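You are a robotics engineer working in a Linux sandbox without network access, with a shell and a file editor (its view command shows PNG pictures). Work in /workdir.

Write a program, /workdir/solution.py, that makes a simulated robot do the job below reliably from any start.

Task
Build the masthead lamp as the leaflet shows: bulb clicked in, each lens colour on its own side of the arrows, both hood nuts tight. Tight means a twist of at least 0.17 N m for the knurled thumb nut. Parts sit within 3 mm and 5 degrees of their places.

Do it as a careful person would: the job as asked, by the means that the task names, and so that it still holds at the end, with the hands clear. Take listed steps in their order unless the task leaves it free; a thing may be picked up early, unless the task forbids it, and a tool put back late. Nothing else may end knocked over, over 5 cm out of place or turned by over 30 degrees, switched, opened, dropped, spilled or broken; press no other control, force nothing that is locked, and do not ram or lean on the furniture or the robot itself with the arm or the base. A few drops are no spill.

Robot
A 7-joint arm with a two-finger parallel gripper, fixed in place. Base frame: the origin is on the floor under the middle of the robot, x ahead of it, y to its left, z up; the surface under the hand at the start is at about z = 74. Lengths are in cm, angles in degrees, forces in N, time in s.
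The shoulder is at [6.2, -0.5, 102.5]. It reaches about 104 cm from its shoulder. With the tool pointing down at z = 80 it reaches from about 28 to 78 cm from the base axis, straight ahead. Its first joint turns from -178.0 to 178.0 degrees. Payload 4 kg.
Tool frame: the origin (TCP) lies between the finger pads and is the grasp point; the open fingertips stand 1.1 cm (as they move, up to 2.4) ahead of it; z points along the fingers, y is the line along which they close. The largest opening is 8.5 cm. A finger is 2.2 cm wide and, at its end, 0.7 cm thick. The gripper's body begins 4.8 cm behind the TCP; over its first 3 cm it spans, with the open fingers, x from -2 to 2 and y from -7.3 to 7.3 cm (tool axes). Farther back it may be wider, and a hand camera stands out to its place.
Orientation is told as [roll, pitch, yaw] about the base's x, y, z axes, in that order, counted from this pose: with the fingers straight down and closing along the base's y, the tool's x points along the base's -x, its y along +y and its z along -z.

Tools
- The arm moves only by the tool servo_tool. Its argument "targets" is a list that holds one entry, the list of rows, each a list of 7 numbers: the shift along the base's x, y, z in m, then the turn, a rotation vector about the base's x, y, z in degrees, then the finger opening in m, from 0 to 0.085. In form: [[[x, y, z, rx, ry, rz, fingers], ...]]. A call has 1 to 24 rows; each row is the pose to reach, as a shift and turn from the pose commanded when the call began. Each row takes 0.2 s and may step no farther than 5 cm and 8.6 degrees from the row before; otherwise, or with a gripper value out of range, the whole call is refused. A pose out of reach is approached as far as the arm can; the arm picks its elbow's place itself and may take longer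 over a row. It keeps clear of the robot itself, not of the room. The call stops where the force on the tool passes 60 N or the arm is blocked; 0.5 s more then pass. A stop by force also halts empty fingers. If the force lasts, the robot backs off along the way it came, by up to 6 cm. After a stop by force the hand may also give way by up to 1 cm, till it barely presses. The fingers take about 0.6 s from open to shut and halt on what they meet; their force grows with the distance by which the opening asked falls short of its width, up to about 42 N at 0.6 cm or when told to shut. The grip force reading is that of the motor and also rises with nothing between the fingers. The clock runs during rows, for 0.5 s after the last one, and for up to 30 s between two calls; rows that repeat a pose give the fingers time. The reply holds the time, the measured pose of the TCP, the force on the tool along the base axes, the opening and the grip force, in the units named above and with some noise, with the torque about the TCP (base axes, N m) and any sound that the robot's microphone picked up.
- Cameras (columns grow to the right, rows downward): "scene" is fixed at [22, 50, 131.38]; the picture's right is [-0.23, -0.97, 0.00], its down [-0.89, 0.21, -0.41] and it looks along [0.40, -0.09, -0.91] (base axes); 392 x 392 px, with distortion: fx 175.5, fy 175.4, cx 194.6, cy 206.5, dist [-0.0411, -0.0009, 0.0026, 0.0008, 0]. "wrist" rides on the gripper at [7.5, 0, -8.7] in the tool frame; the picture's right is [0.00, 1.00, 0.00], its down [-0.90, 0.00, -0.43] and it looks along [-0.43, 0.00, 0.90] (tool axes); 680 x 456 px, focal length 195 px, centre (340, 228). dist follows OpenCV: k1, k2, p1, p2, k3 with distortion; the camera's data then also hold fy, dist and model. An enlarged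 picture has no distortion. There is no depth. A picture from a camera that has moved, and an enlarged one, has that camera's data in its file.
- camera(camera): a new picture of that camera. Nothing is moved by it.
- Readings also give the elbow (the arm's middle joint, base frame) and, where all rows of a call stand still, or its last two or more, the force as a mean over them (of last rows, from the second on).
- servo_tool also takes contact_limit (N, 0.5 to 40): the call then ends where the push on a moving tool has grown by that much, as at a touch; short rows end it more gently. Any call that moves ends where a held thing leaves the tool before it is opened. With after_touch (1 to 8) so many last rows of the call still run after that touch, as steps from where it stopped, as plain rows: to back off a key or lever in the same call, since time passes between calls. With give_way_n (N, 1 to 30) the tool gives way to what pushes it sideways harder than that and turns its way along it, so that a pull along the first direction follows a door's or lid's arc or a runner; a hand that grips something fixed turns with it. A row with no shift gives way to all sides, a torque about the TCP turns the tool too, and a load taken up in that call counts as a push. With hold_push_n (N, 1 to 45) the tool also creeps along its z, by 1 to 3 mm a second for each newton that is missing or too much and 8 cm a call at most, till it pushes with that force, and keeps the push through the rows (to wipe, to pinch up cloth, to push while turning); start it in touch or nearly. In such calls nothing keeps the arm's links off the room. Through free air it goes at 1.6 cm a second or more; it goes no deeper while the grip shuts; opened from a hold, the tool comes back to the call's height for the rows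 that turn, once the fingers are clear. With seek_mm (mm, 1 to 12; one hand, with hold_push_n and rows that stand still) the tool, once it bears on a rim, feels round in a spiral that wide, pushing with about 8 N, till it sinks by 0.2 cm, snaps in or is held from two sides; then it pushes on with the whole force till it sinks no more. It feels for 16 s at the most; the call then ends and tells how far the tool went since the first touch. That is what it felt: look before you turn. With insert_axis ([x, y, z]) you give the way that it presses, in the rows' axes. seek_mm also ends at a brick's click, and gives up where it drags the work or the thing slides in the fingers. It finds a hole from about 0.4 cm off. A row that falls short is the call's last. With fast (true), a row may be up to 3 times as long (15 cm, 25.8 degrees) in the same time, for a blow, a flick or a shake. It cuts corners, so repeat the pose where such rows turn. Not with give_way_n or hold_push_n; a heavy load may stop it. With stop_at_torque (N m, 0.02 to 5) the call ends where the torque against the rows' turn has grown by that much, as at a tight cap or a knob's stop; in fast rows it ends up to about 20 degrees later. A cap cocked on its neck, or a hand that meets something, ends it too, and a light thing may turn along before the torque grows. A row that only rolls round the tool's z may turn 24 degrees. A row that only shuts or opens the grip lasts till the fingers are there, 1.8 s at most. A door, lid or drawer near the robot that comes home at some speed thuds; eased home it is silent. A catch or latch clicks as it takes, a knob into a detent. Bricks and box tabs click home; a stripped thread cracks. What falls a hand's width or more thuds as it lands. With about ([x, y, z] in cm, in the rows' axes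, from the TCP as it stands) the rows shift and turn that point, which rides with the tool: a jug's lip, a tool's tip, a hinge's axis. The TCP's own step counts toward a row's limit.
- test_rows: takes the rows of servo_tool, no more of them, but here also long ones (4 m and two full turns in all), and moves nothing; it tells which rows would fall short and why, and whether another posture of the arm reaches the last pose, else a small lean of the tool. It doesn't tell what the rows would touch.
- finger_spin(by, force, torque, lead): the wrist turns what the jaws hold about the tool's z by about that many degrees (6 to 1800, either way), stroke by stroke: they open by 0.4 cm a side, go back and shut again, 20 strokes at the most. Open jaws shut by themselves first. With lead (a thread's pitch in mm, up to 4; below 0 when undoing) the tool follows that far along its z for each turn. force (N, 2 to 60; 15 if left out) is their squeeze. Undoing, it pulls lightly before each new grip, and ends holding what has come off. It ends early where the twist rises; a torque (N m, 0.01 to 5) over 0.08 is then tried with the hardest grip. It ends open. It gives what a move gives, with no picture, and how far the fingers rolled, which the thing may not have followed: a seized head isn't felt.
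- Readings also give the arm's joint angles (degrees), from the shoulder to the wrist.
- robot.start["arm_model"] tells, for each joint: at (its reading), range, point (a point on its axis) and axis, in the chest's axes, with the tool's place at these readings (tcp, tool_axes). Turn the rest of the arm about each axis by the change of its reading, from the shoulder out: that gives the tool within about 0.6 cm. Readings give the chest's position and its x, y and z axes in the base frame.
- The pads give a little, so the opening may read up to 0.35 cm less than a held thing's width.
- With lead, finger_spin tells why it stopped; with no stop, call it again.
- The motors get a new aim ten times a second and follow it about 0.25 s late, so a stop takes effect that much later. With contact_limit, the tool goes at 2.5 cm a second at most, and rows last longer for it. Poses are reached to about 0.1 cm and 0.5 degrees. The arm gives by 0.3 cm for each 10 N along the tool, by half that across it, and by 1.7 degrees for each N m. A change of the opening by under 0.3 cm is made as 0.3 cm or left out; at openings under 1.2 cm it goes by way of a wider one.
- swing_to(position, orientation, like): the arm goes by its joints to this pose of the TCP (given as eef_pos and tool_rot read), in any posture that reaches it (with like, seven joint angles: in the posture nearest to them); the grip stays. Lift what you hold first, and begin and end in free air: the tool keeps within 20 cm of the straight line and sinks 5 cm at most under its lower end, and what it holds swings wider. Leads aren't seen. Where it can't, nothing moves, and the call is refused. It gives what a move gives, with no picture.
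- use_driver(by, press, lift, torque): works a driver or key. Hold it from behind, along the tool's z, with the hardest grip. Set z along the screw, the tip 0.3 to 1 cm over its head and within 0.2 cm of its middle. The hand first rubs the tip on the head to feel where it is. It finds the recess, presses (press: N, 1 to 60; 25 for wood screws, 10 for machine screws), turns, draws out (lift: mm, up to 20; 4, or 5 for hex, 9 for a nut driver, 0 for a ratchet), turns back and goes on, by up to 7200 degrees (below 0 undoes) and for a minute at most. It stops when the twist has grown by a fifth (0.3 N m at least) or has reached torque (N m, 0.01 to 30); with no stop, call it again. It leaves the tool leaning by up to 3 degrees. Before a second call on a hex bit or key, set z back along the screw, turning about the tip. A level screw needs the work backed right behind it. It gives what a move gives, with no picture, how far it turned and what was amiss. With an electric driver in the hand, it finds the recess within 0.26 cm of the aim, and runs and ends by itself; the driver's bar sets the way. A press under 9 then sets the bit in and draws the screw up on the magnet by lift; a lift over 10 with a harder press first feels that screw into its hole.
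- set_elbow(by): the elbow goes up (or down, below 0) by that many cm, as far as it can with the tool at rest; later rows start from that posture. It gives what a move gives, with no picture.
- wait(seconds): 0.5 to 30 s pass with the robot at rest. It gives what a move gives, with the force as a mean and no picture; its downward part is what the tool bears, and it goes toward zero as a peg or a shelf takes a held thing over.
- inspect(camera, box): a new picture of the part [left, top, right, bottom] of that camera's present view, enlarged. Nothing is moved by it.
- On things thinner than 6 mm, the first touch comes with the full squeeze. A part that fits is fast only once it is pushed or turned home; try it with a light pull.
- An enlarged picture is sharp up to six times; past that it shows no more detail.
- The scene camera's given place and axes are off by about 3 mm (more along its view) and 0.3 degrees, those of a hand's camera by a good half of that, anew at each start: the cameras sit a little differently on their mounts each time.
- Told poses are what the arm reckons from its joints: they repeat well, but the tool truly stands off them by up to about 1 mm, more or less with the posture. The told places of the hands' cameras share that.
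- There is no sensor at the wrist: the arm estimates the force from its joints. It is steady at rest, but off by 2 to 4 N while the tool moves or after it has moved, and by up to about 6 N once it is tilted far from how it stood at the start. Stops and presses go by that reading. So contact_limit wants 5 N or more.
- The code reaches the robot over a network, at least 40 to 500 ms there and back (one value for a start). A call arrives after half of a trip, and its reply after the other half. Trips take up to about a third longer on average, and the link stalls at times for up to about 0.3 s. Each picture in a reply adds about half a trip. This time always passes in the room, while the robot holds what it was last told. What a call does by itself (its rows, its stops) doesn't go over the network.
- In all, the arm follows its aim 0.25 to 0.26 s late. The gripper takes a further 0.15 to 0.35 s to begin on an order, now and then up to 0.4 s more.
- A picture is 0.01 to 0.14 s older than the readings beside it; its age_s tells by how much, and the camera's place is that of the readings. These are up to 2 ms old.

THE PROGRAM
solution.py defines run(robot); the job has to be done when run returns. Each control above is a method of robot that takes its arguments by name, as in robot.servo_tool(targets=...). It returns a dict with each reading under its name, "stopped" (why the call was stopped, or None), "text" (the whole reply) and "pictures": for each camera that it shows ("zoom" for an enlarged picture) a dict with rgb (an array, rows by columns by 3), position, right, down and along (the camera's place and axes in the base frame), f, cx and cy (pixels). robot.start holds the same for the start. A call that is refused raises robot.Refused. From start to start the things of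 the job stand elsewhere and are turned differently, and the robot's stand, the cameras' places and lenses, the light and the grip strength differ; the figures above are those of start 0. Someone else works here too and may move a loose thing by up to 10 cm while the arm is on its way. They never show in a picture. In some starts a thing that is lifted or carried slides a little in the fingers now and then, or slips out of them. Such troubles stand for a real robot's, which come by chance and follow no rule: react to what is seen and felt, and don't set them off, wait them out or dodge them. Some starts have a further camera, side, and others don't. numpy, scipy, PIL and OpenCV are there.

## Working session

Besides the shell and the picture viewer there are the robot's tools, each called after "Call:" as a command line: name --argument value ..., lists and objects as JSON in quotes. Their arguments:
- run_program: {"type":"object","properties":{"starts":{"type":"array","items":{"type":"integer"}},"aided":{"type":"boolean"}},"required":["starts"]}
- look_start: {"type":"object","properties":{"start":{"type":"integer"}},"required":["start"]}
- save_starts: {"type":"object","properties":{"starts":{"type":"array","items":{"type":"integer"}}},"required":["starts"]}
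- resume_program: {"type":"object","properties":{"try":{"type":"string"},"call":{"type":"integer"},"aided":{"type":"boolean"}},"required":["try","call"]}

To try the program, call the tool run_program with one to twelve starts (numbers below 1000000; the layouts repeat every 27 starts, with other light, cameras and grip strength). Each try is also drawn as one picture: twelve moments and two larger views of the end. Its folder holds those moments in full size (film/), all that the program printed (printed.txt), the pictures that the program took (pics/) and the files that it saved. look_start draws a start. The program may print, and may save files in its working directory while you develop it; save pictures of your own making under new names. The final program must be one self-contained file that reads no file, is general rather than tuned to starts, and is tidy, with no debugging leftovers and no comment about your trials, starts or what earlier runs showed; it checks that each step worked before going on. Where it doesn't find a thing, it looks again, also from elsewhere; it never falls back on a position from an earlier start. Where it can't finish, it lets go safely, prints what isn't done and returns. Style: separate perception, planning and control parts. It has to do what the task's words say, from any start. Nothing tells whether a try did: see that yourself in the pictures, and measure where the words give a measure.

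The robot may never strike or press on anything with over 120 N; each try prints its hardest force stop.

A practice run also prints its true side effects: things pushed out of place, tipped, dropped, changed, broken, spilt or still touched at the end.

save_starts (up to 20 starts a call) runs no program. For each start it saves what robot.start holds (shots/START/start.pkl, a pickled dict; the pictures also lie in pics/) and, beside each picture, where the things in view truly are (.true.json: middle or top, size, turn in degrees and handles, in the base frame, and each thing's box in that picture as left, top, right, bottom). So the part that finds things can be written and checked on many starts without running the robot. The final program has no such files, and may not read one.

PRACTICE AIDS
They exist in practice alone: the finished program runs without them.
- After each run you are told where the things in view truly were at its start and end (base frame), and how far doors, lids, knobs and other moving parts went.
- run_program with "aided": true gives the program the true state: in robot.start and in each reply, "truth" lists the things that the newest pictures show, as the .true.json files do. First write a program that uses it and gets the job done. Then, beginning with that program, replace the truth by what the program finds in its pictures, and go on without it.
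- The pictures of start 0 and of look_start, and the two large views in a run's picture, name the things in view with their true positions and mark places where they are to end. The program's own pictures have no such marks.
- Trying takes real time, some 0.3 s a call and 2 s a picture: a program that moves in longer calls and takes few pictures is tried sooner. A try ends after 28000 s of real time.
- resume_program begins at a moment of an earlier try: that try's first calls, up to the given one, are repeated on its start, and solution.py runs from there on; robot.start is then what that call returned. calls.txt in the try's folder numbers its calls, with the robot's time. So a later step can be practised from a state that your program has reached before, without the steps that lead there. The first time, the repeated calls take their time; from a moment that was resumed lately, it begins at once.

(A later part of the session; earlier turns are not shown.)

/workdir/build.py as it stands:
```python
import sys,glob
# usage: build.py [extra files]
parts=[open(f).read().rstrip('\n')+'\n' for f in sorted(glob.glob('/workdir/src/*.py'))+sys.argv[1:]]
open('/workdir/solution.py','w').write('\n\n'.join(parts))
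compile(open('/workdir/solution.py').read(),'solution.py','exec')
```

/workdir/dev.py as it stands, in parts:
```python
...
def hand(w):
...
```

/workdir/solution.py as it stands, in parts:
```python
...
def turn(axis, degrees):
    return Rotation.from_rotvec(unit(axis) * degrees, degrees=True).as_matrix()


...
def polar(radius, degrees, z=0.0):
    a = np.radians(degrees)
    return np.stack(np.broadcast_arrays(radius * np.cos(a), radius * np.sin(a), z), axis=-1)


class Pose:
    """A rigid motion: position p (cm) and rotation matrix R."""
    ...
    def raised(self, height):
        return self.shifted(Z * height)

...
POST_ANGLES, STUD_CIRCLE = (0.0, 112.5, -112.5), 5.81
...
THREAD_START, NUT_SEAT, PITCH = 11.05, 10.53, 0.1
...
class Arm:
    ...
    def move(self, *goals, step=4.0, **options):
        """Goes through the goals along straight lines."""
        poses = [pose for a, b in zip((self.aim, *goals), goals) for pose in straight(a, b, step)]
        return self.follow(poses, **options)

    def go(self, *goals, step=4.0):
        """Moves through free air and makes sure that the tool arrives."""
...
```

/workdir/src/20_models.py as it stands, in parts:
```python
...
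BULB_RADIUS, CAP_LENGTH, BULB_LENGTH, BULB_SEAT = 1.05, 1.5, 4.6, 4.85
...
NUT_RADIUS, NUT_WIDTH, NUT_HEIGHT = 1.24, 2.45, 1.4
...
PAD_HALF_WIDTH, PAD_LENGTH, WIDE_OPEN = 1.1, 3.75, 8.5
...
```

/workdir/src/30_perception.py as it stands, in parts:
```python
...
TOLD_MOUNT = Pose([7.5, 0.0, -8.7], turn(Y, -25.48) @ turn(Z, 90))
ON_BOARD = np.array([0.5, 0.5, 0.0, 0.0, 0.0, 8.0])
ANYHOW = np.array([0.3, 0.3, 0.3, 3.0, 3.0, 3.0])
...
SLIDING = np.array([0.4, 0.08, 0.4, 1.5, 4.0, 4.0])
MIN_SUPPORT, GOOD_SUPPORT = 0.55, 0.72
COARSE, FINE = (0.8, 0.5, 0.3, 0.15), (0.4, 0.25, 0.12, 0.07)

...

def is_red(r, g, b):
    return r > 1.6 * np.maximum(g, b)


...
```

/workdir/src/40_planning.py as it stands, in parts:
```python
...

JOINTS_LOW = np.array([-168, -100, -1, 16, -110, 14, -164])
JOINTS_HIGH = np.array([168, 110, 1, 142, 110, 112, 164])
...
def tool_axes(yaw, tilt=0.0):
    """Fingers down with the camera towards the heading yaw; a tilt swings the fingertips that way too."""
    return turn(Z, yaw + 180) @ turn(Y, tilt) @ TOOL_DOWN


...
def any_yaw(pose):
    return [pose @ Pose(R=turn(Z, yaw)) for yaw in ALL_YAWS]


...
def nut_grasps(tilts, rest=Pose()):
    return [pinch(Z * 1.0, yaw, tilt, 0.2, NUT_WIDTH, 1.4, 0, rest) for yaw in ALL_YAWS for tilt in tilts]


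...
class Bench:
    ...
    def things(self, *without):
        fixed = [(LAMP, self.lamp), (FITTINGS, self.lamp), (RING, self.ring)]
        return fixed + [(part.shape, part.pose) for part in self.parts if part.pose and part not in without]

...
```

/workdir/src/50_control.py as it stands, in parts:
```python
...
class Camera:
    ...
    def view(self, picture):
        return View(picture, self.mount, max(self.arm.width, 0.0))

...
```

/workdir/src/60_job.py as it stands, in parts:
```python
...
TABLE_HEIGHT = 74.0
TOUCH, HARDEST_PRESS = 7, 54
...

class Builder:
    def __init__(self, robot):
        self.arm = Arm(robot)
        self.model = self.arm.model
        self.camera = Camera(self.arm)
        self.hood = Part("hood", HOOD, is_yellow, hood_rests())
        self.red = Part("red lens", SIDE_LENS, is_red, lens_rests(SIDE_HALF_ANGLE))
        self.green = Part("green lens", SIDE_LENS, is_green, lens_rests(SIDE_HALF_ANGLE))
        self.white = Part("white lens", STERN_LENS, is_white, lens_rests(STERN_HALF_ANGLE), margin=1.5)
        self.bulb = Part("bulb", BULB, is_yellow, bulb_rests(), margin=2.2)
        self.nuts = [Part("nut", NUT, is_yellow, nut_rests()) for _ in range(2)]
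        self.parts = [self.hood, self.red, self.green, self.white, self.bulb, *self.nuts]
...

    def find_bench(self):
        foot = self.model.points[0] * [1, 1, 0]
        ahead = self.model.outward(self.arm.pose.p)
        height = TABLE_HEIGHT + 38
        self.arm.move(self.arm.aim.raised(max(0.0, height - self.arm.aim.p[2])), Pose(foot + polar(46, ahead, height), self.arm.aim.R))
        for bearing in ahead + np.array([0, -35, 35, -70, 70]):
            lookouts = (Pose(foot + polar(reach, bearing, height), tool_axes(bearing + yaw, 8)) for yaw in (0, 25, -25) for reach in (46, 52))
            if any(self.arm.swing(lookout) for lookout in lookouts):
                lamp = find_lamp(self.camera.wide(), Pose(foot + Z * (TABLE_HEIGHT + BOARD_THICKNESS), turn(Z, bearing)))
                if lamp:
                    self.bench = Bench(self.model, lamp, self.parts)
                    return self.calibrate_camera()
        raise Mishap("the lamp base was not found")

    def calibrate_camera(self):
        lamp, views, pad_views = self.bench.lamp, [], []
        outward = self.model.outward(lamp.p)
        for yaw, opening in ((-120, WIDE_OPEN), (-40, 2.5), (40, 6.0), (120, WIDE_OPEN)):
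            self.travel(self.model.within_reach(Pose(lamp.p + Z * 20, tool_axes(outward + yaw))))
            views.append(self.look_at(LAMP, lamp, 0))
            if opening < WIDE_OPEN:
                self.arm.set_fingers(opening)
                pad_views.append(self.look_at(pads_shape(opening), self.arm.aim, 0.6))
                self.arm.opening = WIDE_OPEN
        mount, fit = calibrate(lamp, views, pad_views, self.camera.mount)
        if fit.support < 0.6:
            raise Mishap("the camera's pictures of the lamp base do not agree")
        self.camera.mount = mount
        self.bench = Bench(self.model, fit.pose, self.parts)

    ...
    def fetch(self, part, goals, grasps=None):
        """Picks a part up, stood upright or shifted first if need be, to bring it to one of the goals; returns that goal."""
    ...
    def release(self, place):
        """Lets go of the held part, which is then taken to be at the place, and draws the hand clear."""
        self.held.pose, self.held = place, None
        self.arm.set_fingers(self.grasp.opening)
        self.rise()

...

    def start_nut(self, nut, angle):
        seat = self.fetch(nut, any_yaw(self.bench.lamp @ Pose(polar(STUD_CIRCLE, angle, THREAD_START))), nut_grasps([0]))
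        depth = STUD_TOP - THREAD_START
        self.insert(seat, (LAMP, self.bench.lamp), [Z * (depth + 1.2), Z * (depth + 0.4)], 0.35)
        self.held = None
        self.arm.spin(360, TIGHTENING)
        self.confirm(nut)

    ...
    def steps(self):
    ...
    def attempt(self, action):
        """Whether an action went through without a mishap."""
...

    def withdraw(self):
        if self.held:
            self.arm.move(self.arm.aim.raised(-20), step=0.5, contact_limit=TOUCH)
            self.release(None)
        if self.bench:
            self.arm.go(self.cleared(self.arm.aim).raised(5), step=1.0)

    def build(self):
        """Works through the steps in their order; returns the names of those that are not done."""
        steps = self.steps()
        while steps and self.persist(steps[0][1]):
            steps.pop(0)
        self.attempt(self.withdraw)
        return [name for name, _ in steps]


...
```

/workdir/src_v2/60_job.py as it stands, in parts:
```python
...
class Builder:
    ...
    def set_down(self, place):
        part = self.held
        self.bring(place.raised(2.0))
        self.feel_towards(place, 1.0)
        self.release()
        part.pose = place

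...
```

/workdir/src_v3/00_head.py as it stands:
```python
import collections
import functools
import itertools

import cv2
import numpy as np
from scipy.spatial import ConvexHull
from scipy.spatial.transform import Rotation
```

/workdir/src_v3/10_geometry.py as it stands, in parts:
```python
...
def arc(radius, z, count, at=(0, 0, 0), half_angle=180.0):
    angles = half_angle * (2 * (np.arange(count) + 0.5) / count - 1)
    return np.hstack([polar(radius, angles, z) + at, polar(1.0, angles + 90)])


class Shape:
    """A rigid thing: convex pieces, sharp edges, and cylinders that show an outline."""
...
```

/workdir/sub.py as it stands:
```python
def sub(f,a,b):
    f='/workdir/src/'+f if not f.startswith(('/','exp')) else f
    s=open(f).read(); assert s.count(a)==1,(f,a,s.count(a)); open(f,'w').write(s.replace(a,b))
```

```bash
cd /workdir && python3 - <<'E'
from sub import sub
s=open('src/00_head.py').read()
open('src/00_head.py','w').write('''"""Builds the masthead lamp: bulb, red, green and white lens, hood, and two thumb nuts.

Perception fits edge models of the parts to the hand camera's pictures, planning picks grasps
and free ways, control moves the arm, and the job strings them into the leaflet's steps.
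Lengths are in cm, angles in degrees, forces in N and torques in N m.
"""

'''+s)
sub('60_job.py',"""        height = TABLE_HEIGHT + 38
        self.arm.move(self.arm.aim.raised(max(0.0, height - self.arm.aim.p[2])), Pose(foot + polar(46, ahead, height), self.arm.aim.R))
""","""        height, start = TABLE_HEIGHT + 38, self.arm.aim
        self.arm.move(start.raised(max(0.0, height - start.p[2])), Pose(foot + polar(46, ahead, height), start.R))
""")
sub('60_job.py',"""            lookouts = (Pose(foot + polar(reach, bearing, height), tool_axes(bearing + yaw, 8)) for yaw in (0, 25, -25) for reach in (46, 52))
""","""            lookouts = (Pose(foot + polar(reach, bearing, height), tool_axes(bearing + yaw, 8))
                        for yaw in (0, 25, -25) for reach in (46, 52))
""")
sub('60_job.py',"""    def find_bench(self):
""","""    def find_bench(self):
        \"\"\"Looks for the lamp base from above, ahead of the hand first and then to either side.\"\"\"
""")
sub('60_job.py',"""    def calibrate_camera(self):
""","""    def calibrate_camera(self):
        \"\"\"Looks at the lamp base from four sides, to learn its exact pose and how the camera sits on the hand.\"\"\"
""")
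sub('60_job.py',"""class Builder:
""","""class Builder:
    \"\"\"Carries out the steps, checks each of them, and tries again after a mishap.\"\"\"

""")
sub('60_job.py',"""    def start_nut(self, nut, angle):
        seat = self.fetch(nut, any_yaw(self.bench.lamp @ Pose(polar(STUD_CIRCLE, angle, THREAD_START))), nut_grasps([0]))
""","""    def start_nut(self, nut, angle):
        \"\"\"Sets a nut on a stud and gives it its first turn.\"\"\"
        on_stud = self.bench.lamp @ Pose(polar(STUD_CIRCLE, angle, THREAD_START))
        seat = self.fetch(nut, any_yaw(on_stud), nut_grasps([0]))
""")
sub('60_job.py',"""    def withdraw(self):
        if self.held:
            self.arm.move(self.arm.aim.raised(-20), step=0.5, contact_limit=TOUCH)
            self.release(None)
        if self.bench:
""","""    def set_down(self):
        \"\"\"Lowers whatever is still held until it bears on something, and lets it go.\"\"\"
        if self.held:
            self.arm.move(self.arm.aim.raised(-20), step=0.5, contact_limit=TOUCH)
            self.release(None)

    def withdraw(self):
        if self.bench:
""")
sub('60_job.py',"""        self.attempt(self.withdraw)
""","""        self.attempt(self.set_down)
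        self.attempt(self.withdraw)
""")
sub('30_perception.py',"""ON_BOARD = np.array(""","""
# How free a fit is along and about three axes: for a resting part, for any part, and for one in the fingers.
ON_BOARD = np.array(""")
sub('30_perception.py',"""MIN_SUPPORT, GOOD_SUPPORT = 0.55, 0.72
""","""
# The share of its edges that a fit has to find, and how far from them it looks in its successive rounds.
MIN_SUPPORT, GOOD_SUPPORT = 0.55, 0.72
""")
sub('30_perception.py',"""def is_red(r, g, b):""","""# Tints are judged on colours that are divided by the board's grey.

def is_red(r, g, b):""")
sub('40_planning.py',"""JOINTS_LOW = np.array(""","""# The joint angles that plans keep to, and how far each joint may turn in one row.
JOINTS_LOW = np.array(""")
E
python3 build.py && python3 -c "import solution" && awk 'length>125 {print NR": "$0}' solution.py; grep -n -i "open(\|print(\|pickle\|truth\|debug\|trial run\|import " solution.py; cp solution.py solution_clean1.py
```

```text
274:     edges = [arc(BULB_RADIUS, CAP_LENGTH, 36), arc(0.755, CAP_LENGTH, 16), arc(0.63, 0, 24), arc(1.0, BULB_LENGTH - 0.05, 30)]
293:     profile = [(w, tip - PAD_LENGTH), (w, tip - 0.25), (w - 0.4, tip), (0.4 - w, tip), (-w, tip - 0.25), (-w, tip - PAD_LENGTH)]
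329: LEAFLET_ROOM = Shape([np.array([[x, y, z] for x, z in ((-14, -1), (-27.5, 26.5), (-45, 26.5), (-45, -1)) for y in (-35, 35)])])
787:         leaning = [pinch([-1.2, 0, floor], yaw, tilt, floor, 2 * half_width, 1.3, 0, pose) for yaw, tilt in ((180, 45), (0, -45))]
813:                   for yaw, width in ((0, NUT_WIDTH), (180, NUT_WIDTH), (90, NUT_HEIGHT), (-90, NUT_HEIGHT)) for tilt in tilts]
1327:         blockers = [thing for thing in self.bench.things() if thing[0] is not shape] + [(self.held.shape, view.tool @ self.grip)]
8:import collections
9:import functools
10:import itertools
12:import cv2
13:import numpy as np
14:from scipy.spatial import ConvexHull
15:from scipy.spatial.transform import Rotation
1463:            print(f"Trouble: {trouble}.")
1497:    print("Not done: " + "; ".join(undone) + "." if undone else "The lamp is built.")
```

```bash
cd /workdir && python3 - <<'E'
from sub import sub
sub('20_models.py',"""    edges = [arc(BULB_RADIUS, CAP_LENGTH, 36), arc(0.755, CAP_LENGTH, 16), arc(0.63, 0, 24), arc(1.0, BULB_LENGTH - 0.05, 30)]
""","""    edges = [arc(BULB_RADIUS, CAP_LENGTH, 36), arc(0.755, CAP_LENGTH, 16), arc(0.63, 0, 24),
             arc(1.0, BULB_LENGTH - 0.05, 30)]
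""")
sub('20_models.py',"""    profile = [(w, tip - PAD_LENGTH), (w, tip - 0.25), (w - 0.4, tip), (0.4 - w, tip), (-w, tip - 0.25), (-w, tip - PAD_LENGTH)]
""","""    profile = [(w, tip - PAD_LENGTH), (w, tip - 0.25), (w - 0.4, tip),
               (0.4 - w, tip), (-w, tip - 0.25), (-w, tip - PAD_LENGTH)]
""")
sub('20_models.py',"""LEAFLET_ROOM = Shape([np.array([[x, y, z] for x, z in ((-14, -1), (-27.5, 26.5), (-45, 26.5), (-45, -1)) for y in (-35, 35)])])
""","""LEAFLET_ROOM = Shape([np.array([[x, y, z] for x, z in ((-14, -1), (-27.5, 26.5), (-45, 26.5), (-45, -1))
                                for y in (-35, 35)])])
""")
sub('40_planning.py',"""1.3, 0, pose) for yaw, tilt in ((180, 45), (0, -45))]
""","""1.3, 0, pose)
                   for yaw, tilt in ((180, 45), (0, -45))]
""")
sub('40_planning.py',"""(-90, NUT_HEIGHT)) for tilt in tilts]
""","""(-90, NUT_HEIGHT))
                  for tilt in tilts]
""")
sub('60_job.py',"""        blockers = [thing for thing in self.bench.things() if thing[0] is not shape] + [(self.held.shape, view.tool @ self.grip)]
""","""        blockers = [thing for thing in self.bench.things() if thing[0] is not shape]
        blockers.append((self.held.shape, view.tool @ self.grip))
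""")
E
python3 resume.py 033_start25 226 'for n in b.nuts:
    n.pose=None
onward(7)'
```

```text
(no output)
```

Call:
resume_program --try "033_start25" --call 226

```text
start 25: the program ran to its end; ended at 1927 s after 531 calls; force stops 0; side effects: none; picture: runs/038_start25/film.png
truly, at the start (base frame, cm): red sector lens middle [57.5, -20.1, 78.2], turned 110.0 degrees; green sector lens middle [49.0, 44.5, 78.2], turned 103.0 degrees; white sector lens middle [37.6, 42.4, 78.2], turned -176.0 degrees; lamp hood middle [42.9, -19.3, 76.8], turned 160.0 degrees; masthead bulb middle [53.0, -7.5, 76.2], turned -159.0 degrees; knurled thumb nut middle [36.6, 1.8, 75.9], turned -18.0 degrees; knurled thumb nut middle [38.7, 30.1, 75.9], turned 82.0 degrees; masthead lamp base middle [53.5, 10.0, 81.1], turned -90.0 degrees; lamp work board middle [50.5, 10.0, 75.1], turned -90.0 degrees
truly, at the end (base frame, cm): green sector lens middle [51.5, 12.9, 82.2], turned 124.0 degrees; lamp hood middle [52.6, 10.0, 86.8], turned -90.0 degrees; knurled thumb nut middle [55.7, 4.6, 86.4], turned 30.0 degrees
352 Trouble: the nut was not found.
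399 Trouble: the nut was not found.
443 Trouble: the nut was not found.
487 Trouble: the nut was not found.
531 Trouble: the nut was not found.
575 Trouble: the nut was not found.
621 Trouble: the nut was not found.
665 Trouble: the nut was not found.
711 Trouble: the nut was not found.
755 Trouble: the nut was not found.
undone ['start the right nut', 'tighten the right nut']
```

```bash
cd /workdir && python3 build.py && python3 -c "import solution" && grep -c "_b64\|_pk\|development" solution.py; wc -l solution.py; tail -42 solution.py; cp solution.py solution_final.py; md5sum solution.py
```

```text
0
1503 solution.py

    def attempt(self, action):
        """Whether an action went through without a mishap."""
        try:
            action()
            return True
        except (Mishap, self.arm.robot.Refused) as trouble:
            print(f"Trouble: {trouble}.")
            return False

    def persist(self, action):
        """Tries a step several times, with the hand cleared after each mishap."""
        for _ in range(10):
            if self.attempt(action):
                return True
            if not any(self.attempt(self.recover) for _ in range(3)):
                break
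        return False

    def set_down(self):
        """Lowers whatever is still held until it bears on something, and lets it go."""
        if self.held:
            self.arm.move(self.arm.aim.raised(-20), step=0.5, contact_limit=TOUCH)
            self.release(None)

    def withdraw(self):
        if self.bench:
            self.arm.go(self.cleared(self.arm.aim).raised(5), step=1.0)

    def build(self):
        """Works through the steps in their order; returns the names of those that are not done."""
        steps = self.steps()
        while steps and self.persist(steps[0][1]):
            steps.pop(0)
        self.attempt(self.set_down)
        self.attempt(self.withdraw)
        return [name for name, _ in steps]


def run(robot):
    undone = Builder(robot).build()
    print("Not done: " + "; ".join(undone) + "." if undone else "The lamp is built.")
1a5258bf34e70f1d47d4200bfd42f0a4  solution.py
```

Call:
run_program --starts '[124,125,126,127,128,129,130,131,132,133,134,135]'

```text
start 124: the program ran to its end; ended at 822 s after 241 calls; force stops 0; side effects: none; picture: runs/039_start124/film.png
truly, at the start (base frame, cm): red sector lens middle [31.9, -16.1, 78.2], turned 127.0 degrees; green sector lens middle [37.0, 32.8, 78.2], turned -151.0 degrees; white sector lens middle [45.6, 17.8, 78.2], turned 104.0 degrees; lamp hood middle [36.1, -31.8, 76.8], turned 119.0 degrees; masthead bulb middle [37.2, 7.0, 76.2], turned 39.0 degrees; knurled thumb nut middle [45.3, 37.3, 75.9], turned 12.0 degrees; knurled thumb nut middle [36.3, 0.6, 75.9], turned -158.0 degrees; masthead lamp base middle [48.5, 0.0, 81.1], turned -90.0 degrees; lamp work board middle [45.5, 0.0, 75.1], turned -90.0 degrees; masthead lamp leaflet middle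 [74.8, -8.1, 87.3], turned -94.0 degrees
truly, at the end (base frame, cm): red sector lens middle [46.5, -2.9, 82.2], turned -123.0 degrees; lamp hood middle [47.7, 0.0, 86.8], turned -89.0 degrees; knurled thumb nut middle [50.7, 5.4, 86.4], turned -41.0 degrees; knurled thumb nut middle [50.7, -5.4, 86.4], turned 170.0 degrees; masthead lamp base middle [48.5, 0.0, 81.1], turned -90.0 degrees; lamp work board middle [45.5, 0.0, 75.1], turned -90.0 degrees; masthead lamp leaflet middle [74.8, -8.1, 87.3], turned -94.0 degrees
Trouble: the hood is not between the fingers.
The lamp is built.

start 125: the program ran to its end; ended at 890 s after 234 calls; force stops 0; side effects: none; picture: runs/039_start125/film.png
truly, at the start (base frame, cm): red sector lens middle [56.1, 24.9, 78.2], turned -129.0 degrees; green sector lens middle [10.5, 54.7, 78.2], turned 14.0 degrees; white sector lens middle [20.8, 57.4, 78.2], turned 168.0 degrees; lamp hood middle [48.5, 17.1, 76.8], turned 150.0 degrees; masthead bulb middle [34.9, 32.2, 76.2], turned -137.0 degrees; knurled thumb nut middle [36.5, 27.5, 75.9], turned 129.0 degrees; knurled thumb nut middle [42.8, 34.0, 75.9], turned -108.0 degrees; masthead lamp base middle [37.8, 44.9, 81.1], turned -45.0 degrees; lamp work board middle [35.7, 42.8, 75.1], turned -45.0 degrees
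truly, at the end (base frame, cm): green sector lens middle [34.4, 45.7, 82.2], turned 169.0 degrees; white sector lens middle [40.0, 47.2, 82.2], turned 45.0 degrees; lamp hood middle [37.2, 44.4, 86.8], turned -45.0 degrees; knurled thumb nut middle [35.6, 50.3, 86.4], turned 25.0 degrees; knurled thumb nut middle [43.2, 42.7, 86.4], turned -117.0 degrees; masthead lamp base middle [37.8, 44.9, 81.1], turned -45.0 degrees; lamp work board middle [35.7, 42.8, 75.1], turned -45.0 degrees; masthead lamp leaflet middle [48.9, 71.8, 87.3], turned -49.0 degrees
The lamp is built.

start 126: the program ran to its end; ended at 738 s after 216 calls; force stops 0; side effects: none; picture: runs/039_start126/film.png
truly, at the start (base frame, cm): red sector lens middle [28.2, 25.4, 78.2], turned -150.0 degrees; green sector lens middle [0.6, 54.1, 78.2], turned 129.0 degrees; white sector lens middle [14.9, 59.5, 78.2], turned 41.0 degrees; lamp hood middle [44.8, 18.2, 76.8], turned 36.0 degrees; masthead bulb middle [20.1, 30.6, 76.2], turned -33.0 degrees; knurled thumb nut middle [10.4, 40.7, 75.9], turned 32.0 degrees; knurled thumb nut middle [12.7, 68.0, 75.9], turned 75.0 degrees; masthead lamp base middle [30.7, 44.9, 81.1], turned -45.0 degrees; lamp work board middle [28.6, 42.8, 75.1], turned -45.0 degrees; masthead lamp leaflet middle [53.8, 63.1, 87.3], turned -40.0 degrees
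truly, at the end (base frame, cm): white sector lens middle [33.0, 47.1, 82.2], turned 45.0 degrees; lamp hood middle [30.2, 44.3, 86.8], turned -45.0 degrees; knurled thumb nut middle [28.5, 50.3, 86.4], turned 75.0 degrees; knurled thumb nut middle [36.1, 42.7, 86.4], turned 40.0 degrees; masthead lamp base middle [30.7, 44.9, 81.1], turned -45.0 degrees; lamp work board middle [28.6, 42.8, 75.1], turned -45.0 degrees; masthead lamp leaflet middle [53.8, 63.1, 87.3], turned -40.0 degrees
The lamp is built.

start 127: the program ran to its end; ended at 815 s after 235 calls; force stops 0; side effects: none; picture: runs/039_start127/film.png
truly, at the start (base frame, cm): red sector lens middle [47.0, 40.0, 78.2], turned 84.0 degrees; green sector lens middle [6.5, 66.2, 78.2], turned 60.0 degrees; white sector lens middle [23.9, 61.2, 78.2], turned -159.0 degrees; lamp hood middle [47.8, 22.2, 76.8], turned 16.0 degrees; masthead bulb middle [16.8, 52.3, 76.2], turned -126.0 degrees; knurled thumb nut middle [17.9, 73.9, 75.9], turned -60.0 degrees; knurled thumb nut middle [14.1, 71.1, 75.9], turned -57.0 degrees; masthead lamp base middle [37.8, 52.0, 81.1], turned -45.0 degrees; lamp work board middle [35.7, 49.9, 75.1], turned -45.0 degrees
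truly, at the end (base frame, cm): white sector lens middle [40.1, 54.3, 82.2], turned 45.0 degrees; lamp hood middle [37.2, 51.4, 86.8], turned -45.0 degrees; knurled thumb nut middle [35.6, 57.3, 86.4], turned 149.0 degrees; knurled thumb nut middle [43.2, 49.8, 86.4], turned -89.0 degrees; masthead lamp base middle [37.8, 52.0, 81.1], turned -45.0 degrees; lamp work board middle [35.7, 49.9, 75.1], turned -45.0 degrees; masthead lamp leaflet middle [62.7, 63.6, 87.3], turned -43.0 degrees
Trouble: the bulb is not between the fingers.
The lamp is built.

start 128: the program ran to its end; ended at 789 s after 223 calls; force stops 0; side effects: none; picture: runs/039_start128/film.png
truly, at the start (base frame, cm): red sector lens middle [76.6, 18.1, 78.2], turned -27.0 degrees; green sector lens middle [15.5, 57.5, 78.2], turned 36.0 degrees; white sector lens middle [24.8, 62.1, 78.2], turned -130.0 degrees; lamp hood middle [57.3, 9.5, 76.8], turned -20.0 degrees; masthead bulb middle [22.2, 35.8, 76.2], turned -82.0 degrees; knurled thumb nut middle [11.8, 46.7, 75.9], turned 157.0 degrees; masthead lamp base middle [44.9, 37.8, 81.1], turned -45.0 degrees; lamp work board middle [42.8, 35.7, 75.1], turned -45.0 degrees
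truly, at the end (base frame, cm): green sector lens middle [41.5, 38.5, 82.2], turned 169.0 degrees; lamp hood middle [44.3, 37.3, 86.8], turned -45.0 degrees; knurled thumb nut middle [42.7, 43.2, 86.4], turned -38.0 degrees; knurled thumb nut middle [50.2, 35.6, 86.4], turned 31.0 degrees; masthead lamp base middle [44.9, 37.9, 81.1], turned -45.0 degrees; lamp work board middle [42.8, 35.7, 75.1], turned -45.0 degrees; masthead lamp leaflet middle [67.6, 53.3, 87.3], turned -43.0 degrees
The lamp is built.

start 129: the program ran to its end; ended at 840 s after 228 calls; force stops 0; side effects: none; picture: runs/039_start129/film.png
truly, at the start (base frame, cm): red sector lens middle [46.3, 36.6, 78.2], turned 42.0 degrees; green sector lens middle [19.4, 66.5, 78.2], turned 169.0 degrees; white sector lens middle [8.9, 58.1, 78.2], turned 177.0 degrees; lamp hood middle [54.2, 25.0, 76.8], turned 131.0 degrees; masthead bulb middle [64.5, 28.6, 76.2], turned 84.0 degrees; knurled thumb nut middle [20.1, 45.3, 75.9], turned 30.0 degrees; knurled thumb nut middle [14.2, 51.6, 75.9], turned 117.0 degrees; masthead lamp base middle [37.8, 52.0, 81.1], turned -45.0 degrees; lamp work board middle [35.7, 49.9, 75.1], turned -45.0 degrees
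truly, at the end (base frame, cm): red sector lens middle [38.5, 48.6, 82.2], turned -79.0 degrees; lamp hood middle [37.3, 51.4, 86.8], turned -45.0 degrees; knurled thumb nut middle [43.2, 49.8, 86.4], turned 87.0 degrees; knurled thumb nut middle [35.6, 57.3, 86.4], turned 167.0 degrees; masthead lamp base middle [37.8, 52.0, 81.1], turned -45.0 degrees; lamp work board middle [35.7, 49.9, 75.1], turned -45.0 degrees; masthead lamp leaflet middle [53.7, 76.7, 87.3], turned -37.0 degrees
The lamp is built.

start 130: the program ran to its end; ended at 851 s after 244 calls; force stops 0; side effects: none; picture: runs/039_start130/film.png
truly, at the start (base frame, cm): red sector lens middle [76.1, 26.5, 78.2], turned 155.0 degrees; green sector lens middle [17.8, 53.7, 78.2], turned -128.0 degrees; white sector lens middle [35.9, 53.0, 78.2], turned 177.0 degrees; lamp hood middle [67.8, 16.9, 76.8], turned -54.0 degrees; masthead bulb middle [47.3, 31.6, 76.2], turned 102.0 degrees; knurled thumb nut middle [27.8, 44.1, 75.9], turned -139.0 degrees; knurled thumb nut middle [38.0, 38.9, 75.9], turned 79.0 degrees; masthead lamp base middle [52.0, 44.9, 81.1], turned -45.0 degrees; lamp work board middle [49.8, 42.8, 75.1], turned -45.0 degrees
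truly, at the end (base frame, cm): red sector lens middle [52.7, 41.5, 82.2], turned -78.0 degrees; lamp hood middle [51.3, 44.3, 86.8], turned -45.0 degrees; knurled thumb nut middle [57.3, 42.7, 86.4], turned 142.0 degrees; knurled thumb nut middle [49.7, 50.3, 86.4], turned -151.0 degrees; masthead lamp base middle [51.9, 44.9, 81.1], turned -45.0 degrees; lamp work board middle [49.8, 42.8, 75.1], turned -45.0 degrees; masthead lamp leaflet middle [70.6, 61.6, 87.3], turned -46.0 degrees
Trouble: the bulb is not between the fingers.
The lamp is built.

start 131: the program ran to its end; ended at 768 s after 219 calls; force stops 0; side effects: none; picture: runs/039_start131/film.png
truly, at the start (base frame, cm): red sector lens middle [51.8, 20.3, 78.2], turned -95.0 degrees; green sector lens middle [35.2, 45.2, 78.2], turned -157.0 degrees; white sector lens middle [17.2, 53.8, 78.2], turned 82.0 degrees; lamp hood middle [65.9, 9.9, 76.8], turned -60.0 degrees; masthead bulb middle [36.9, 24.6, 76.2], turned 125.0 degrees; knurled thumb nut middle [19.0, 42.1, 75.9], turned 140.0 degrees; knurled thumb nut middle [29.5, 49.2, 75.9], turned 90.0 degrees; masthead lamp base middle [48.4, 34.3, 81.1], turned -45.0 degrees; lamp work board middle [46.3, 32.2, 75.1], turned -45.0 degrees; masthead lamp leaflet middle [67.1, 54.3, 87.3], turned -49.0 degrees
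truly, at the end (base frame, cm): red sector lens middle [49.1, 30.8, 82.2], turned -79.0 degrees; lamp hood middle [47.8, 33.7, 86.8], turned -45.0 degrees; knurled thumb nut middle [46.2, 39.7, 86.4], turned -133.0 degrees; knurled thumb nut middle [53.8, 32.1, 86.4], turned 86.0 degrees; masthead lamp base middle [48.4, 34.3, 81.1], turned -45.0 degrees; lamp work board middle [46.3, 32.2, 75.1], turned -45.0 degrees; masthead lamp leaflet middle [67.1, 54.3, 87.3], turned -49.0 degrees
The lamp is built.

start 132: the program ran to its end; ended at 871 s after 248 calls; force stops 0; side effects: none; picture: runs/039_start132/film.png
truly, at the start (base frame, cm): red sector lens middle [61.9, 26.5, 78.2], turned 155.0 degrees; green sector lens middle [13.4, 67.9, 78.2], turned 35.0 degrees; white sector lens middle [27.1, 35.9, 78.2], turned -67.0 degrees; lamp hood middle [48.3, 21.0, 76.8], turned 151.0 degrees; masthead bulb middle [38.9, 30.8, 76.2], turned -177.0 degrees; knurled thumb nut middle [16.0, 55.4, 75.9], turned -112.0 degrees; knurled thumb nut middle [24.9, 56.3, 75.9], turned -141.0 degrees
truly, at the end (base frame, cm): green sector lens middle [34.4, 45.6, 82.2], turned 169.0 degrees; white sector lens middle [40.1, 47.2, 82.2], turned 45.0 degrees; lamp hood middle [37.2, 44.4, 86.8], turned -45.0 degrees; knurled thumb nut middle [35.6, 50.3, 86.4], turned 102.0 degrees; knurled thumb nut middle [43.2, 42.7, 86.4], turned -156.0 degrees; masthead lamp base middle [37.8, 44.9, 81.1], turned -45.0 degrees; lamp work board middle [35.7, 42.8, 75.1], turned -45.0 degrees; masthead lamp leaflet middle [60.5, 60.3, 87.3], turned -42.0 degrees
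Trouble: the bulb is not between the fingers.
The lamp is built.

start 133: the program ran to its end; ended at 878 s after 226 calls; force stops 0; side effects: none; picture: runs/039_start133/film.png
truly, at the start (base frame, cm): red sector lens middle [57.5, -20.1, 78.2], turned 110.0 degrees; green sector lens middle [49.0, 44.5, 78.2], turned 103.0 degrees; white sector lens middle [37.6, 42.4, 78.2], turned -176.0 degrees; lamp hood middle [42.9, -19.3, 76.8], turned 160.0 degrees; masthead bulb middle [53.0, -7.5, 76.2], turned -159.0 degrees; knurled thumb nut middle [36.6, 1.8, 75.9], turned -18.0 degrees; knurled thumb nut middle [38.7, 30.1, 75.9], turned 82.0 degrees; masthead lamp base middle [53.5, 10.0, 81.1], turned -90.0 degrees; lamp work board middle [50.5, 10.0, 75.1], turned -90.0 degrees
truly, at the end (base frame, cm): green sector lens middle [51.6, 12.9, 82.2], turned 124.0 degrees; white sector lens middle [56.8, 10.0, 82.2], turned 0.0 degrees; lamp hood middle [52.7, 10.0, 86.8], turned -90.0 degrees; knurled thumb nut middle [55.8, 15.3, 86.4], turned 38.0 degrees; knurled thumb nut middle [55.7, 4.6, 86.4], turned 41.0 degrees; masthead lamp base middle [53.5, 10.0, 81.1], turned -90.0 degrees; lamp work board middle [50.5, 10.0, 75.1], turned -90.0 degrees; masthead lamp leaflet middle [82.2, 6.7, 87.3], turned -100.0 degrees
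The lamp is built.

start 134: the program ran to its end; ended at 748 s after 222 calls; force stops 0; side effects: none; picture: runs/039_start134/film.png
truly, at the start (base frame, cm): red sector lens middle [41.4, 32.7, 78.2], turned 142.0 degrees; green sector lens middle [7.0, 43.4, 78.2], turned -119.0 degrees; white sector lens middle [13.0, 69.8, 78.2], turned 40.0 degrees; lamp hood middle [43.9, 20.0, 76.8], turned 35.0 degrees; masthead bulb middle [27.7, 33.2, 76.2], turned 164.0 degrees; knurled thumb nut middle [0.3, 68.3, 75.9], turned -120.0 degrees; knurled thumb nut middle [6.3, 66.9, 75.9], turned 176.0 degrees; masthead lamp base middle [30.7, 44.9, 81.1], turned -45.0 degrees; lamp work board middle [28.6, 42.8, 75.1], turned -45.0 degrees; masthead lamp leaflet middle [49.7, 67.5, 87.3], turned -58.0 degrees
truly, at the end (base frame, cm): red sector lens middle [31.5, 41.5, 82.2], turned -79.0 degrees; lamp hood middle [30.2, 44.3, 86.8], turned -45.0 degrees; knurled thumb nut middle [28.5, 50.3, 86.4], turned -167.0 degrees; knurled thumb nut middle [36.1, 42.7, 86.4], turned -92.0 degrees; masthead lamp base middle [30.7, 44.9, 81.1], turned -45.0 degrees; lamp work board middle [28.6, 42.8, 75.1], turned -45.0 degrees; masthead lamp leaflet middle [49.7, 67.5, 87.3], turned -58.0 degrees
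The lamp is built.

start 135: the program ran to its end; ended at 904 s after 280 calls; force stops 0; side effects: none; picture: runs/039_start135/film.png
truly, at the start (base frame, cm): red sector lens middle [81.2, 20.8, 78.2], turned 141.0 degrees; green sector lens middle [19.4, 63.4, 78.2], turned -88.0 degrees; white sector lens middle [24.5, 41.7, 78.2], turned -117.0 degrees; lamp hood middle [65.6, 14.6, 76.8], turned -55.0 degrees; masthead bulb middle [47.6, 20.3, 76.3], turned 34.0 degrees; knurled thumb nut middle [31.4, 31.7, 75.9], turned 146.0 degrees; knurled thumb nut middle [17.7, 49.8, 75.9], turned 95.0 degrees; masthead lamp base middle [48.4, 41.4, 81.1], turned -45.0 degrees; lamp work board middle [46.3, 39.3, 75.1], turned -45.0 degrees
truly, at the end (base frame, cm): lamp hood middle [47.8, 40.8, 86.8], turned -45.0 degrees; knurled thumb nut middle [53.8, 39.2, 86.4], turned 161.0 degrees; knurled thumb nut middle [46.2, 46.8, 86.4], turned 166.0 degrees; masthead lamp base middle [48.4, 41.4, 81.1], turned -45.0 degrees; lamp work board middle [46.3, 39.3, 75.1], turned -45.0 degrees; masthead lamp leaflet middle [70.0, 60.4, 87.3], turned -39.0 degrees
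Trouble: the hood is not between the fingers.
The lamp is built.
```

```bash
cd /workdir && md5sum solution.py solution_final.py && wc -l solution.py && python3 -m py_compile solution.py && echo compiled && grep -nE "open\(|pickle|imwrite|imread|truth|np\.load|np\.save|debug|DEBUG" solution.py; ls runs | tail -14; for d in runs/039_*; do echo "== $d"; cat $d/printed.txt; done
```

```text
1a5258bf34e70f1d47d4200bfd42f0a4  solution.py
1a5258bf34e70f1d47d4200bfd42f0a4  solution_final.py
1503 solution.py
compiled
037_start123
038_start25
039_start124
039_start125
039_start126
039_start127
039_start128
039_start129
039_start130
039_start131
039_start132
039_start133
039_start134
039_start135
== runs/039_start124
Trouble: the hood is not between the fingers.
The lamp is built.
== runs/039_start125
The lamp is built.
== runs/039_start126
The lamp is built.
== runs/039_start127
Trouble: the bulb is not between the fingers.
The lamp is built.
== runs/039_start128
The lamp is built.
== runs/039_start129
The lamp is built.
== runs/039_start130
Trouble: the bulb is not between the fingers.
The lamp is built.
== runs/039_start131
The lamp is built.
== runs/039_start132
Trouble: the bulb is not between the fingers.
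The lamp is built.
== runs/039_start133
The lamp is built.
== runs/039_start134
The lamp is built.
== runs/039_start135
Trouble: the hood is not between the fingers.
The lamp is built.
```

View /workdir/runs/039_start135/film.png

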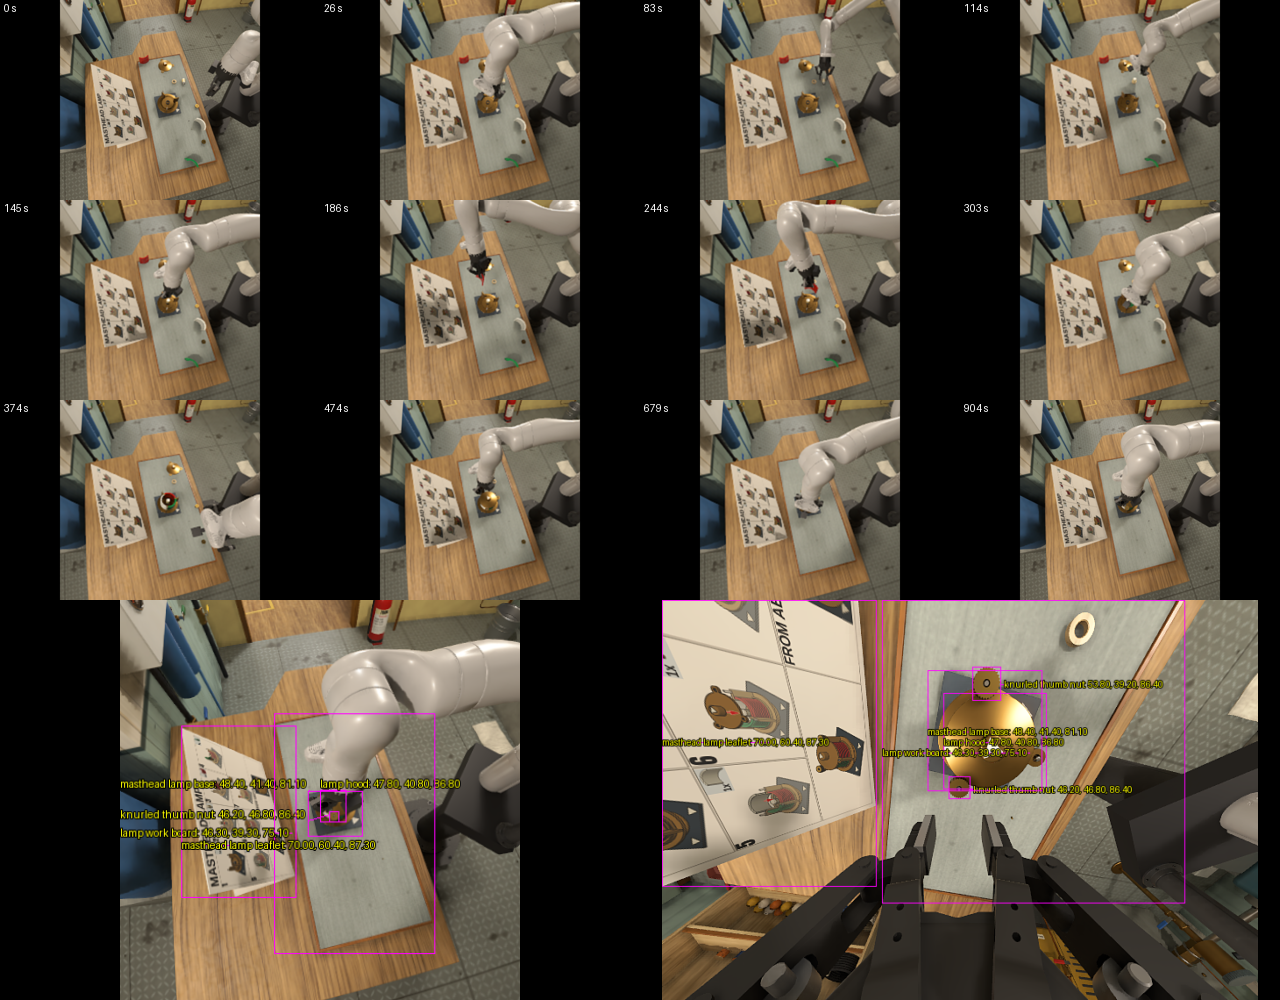

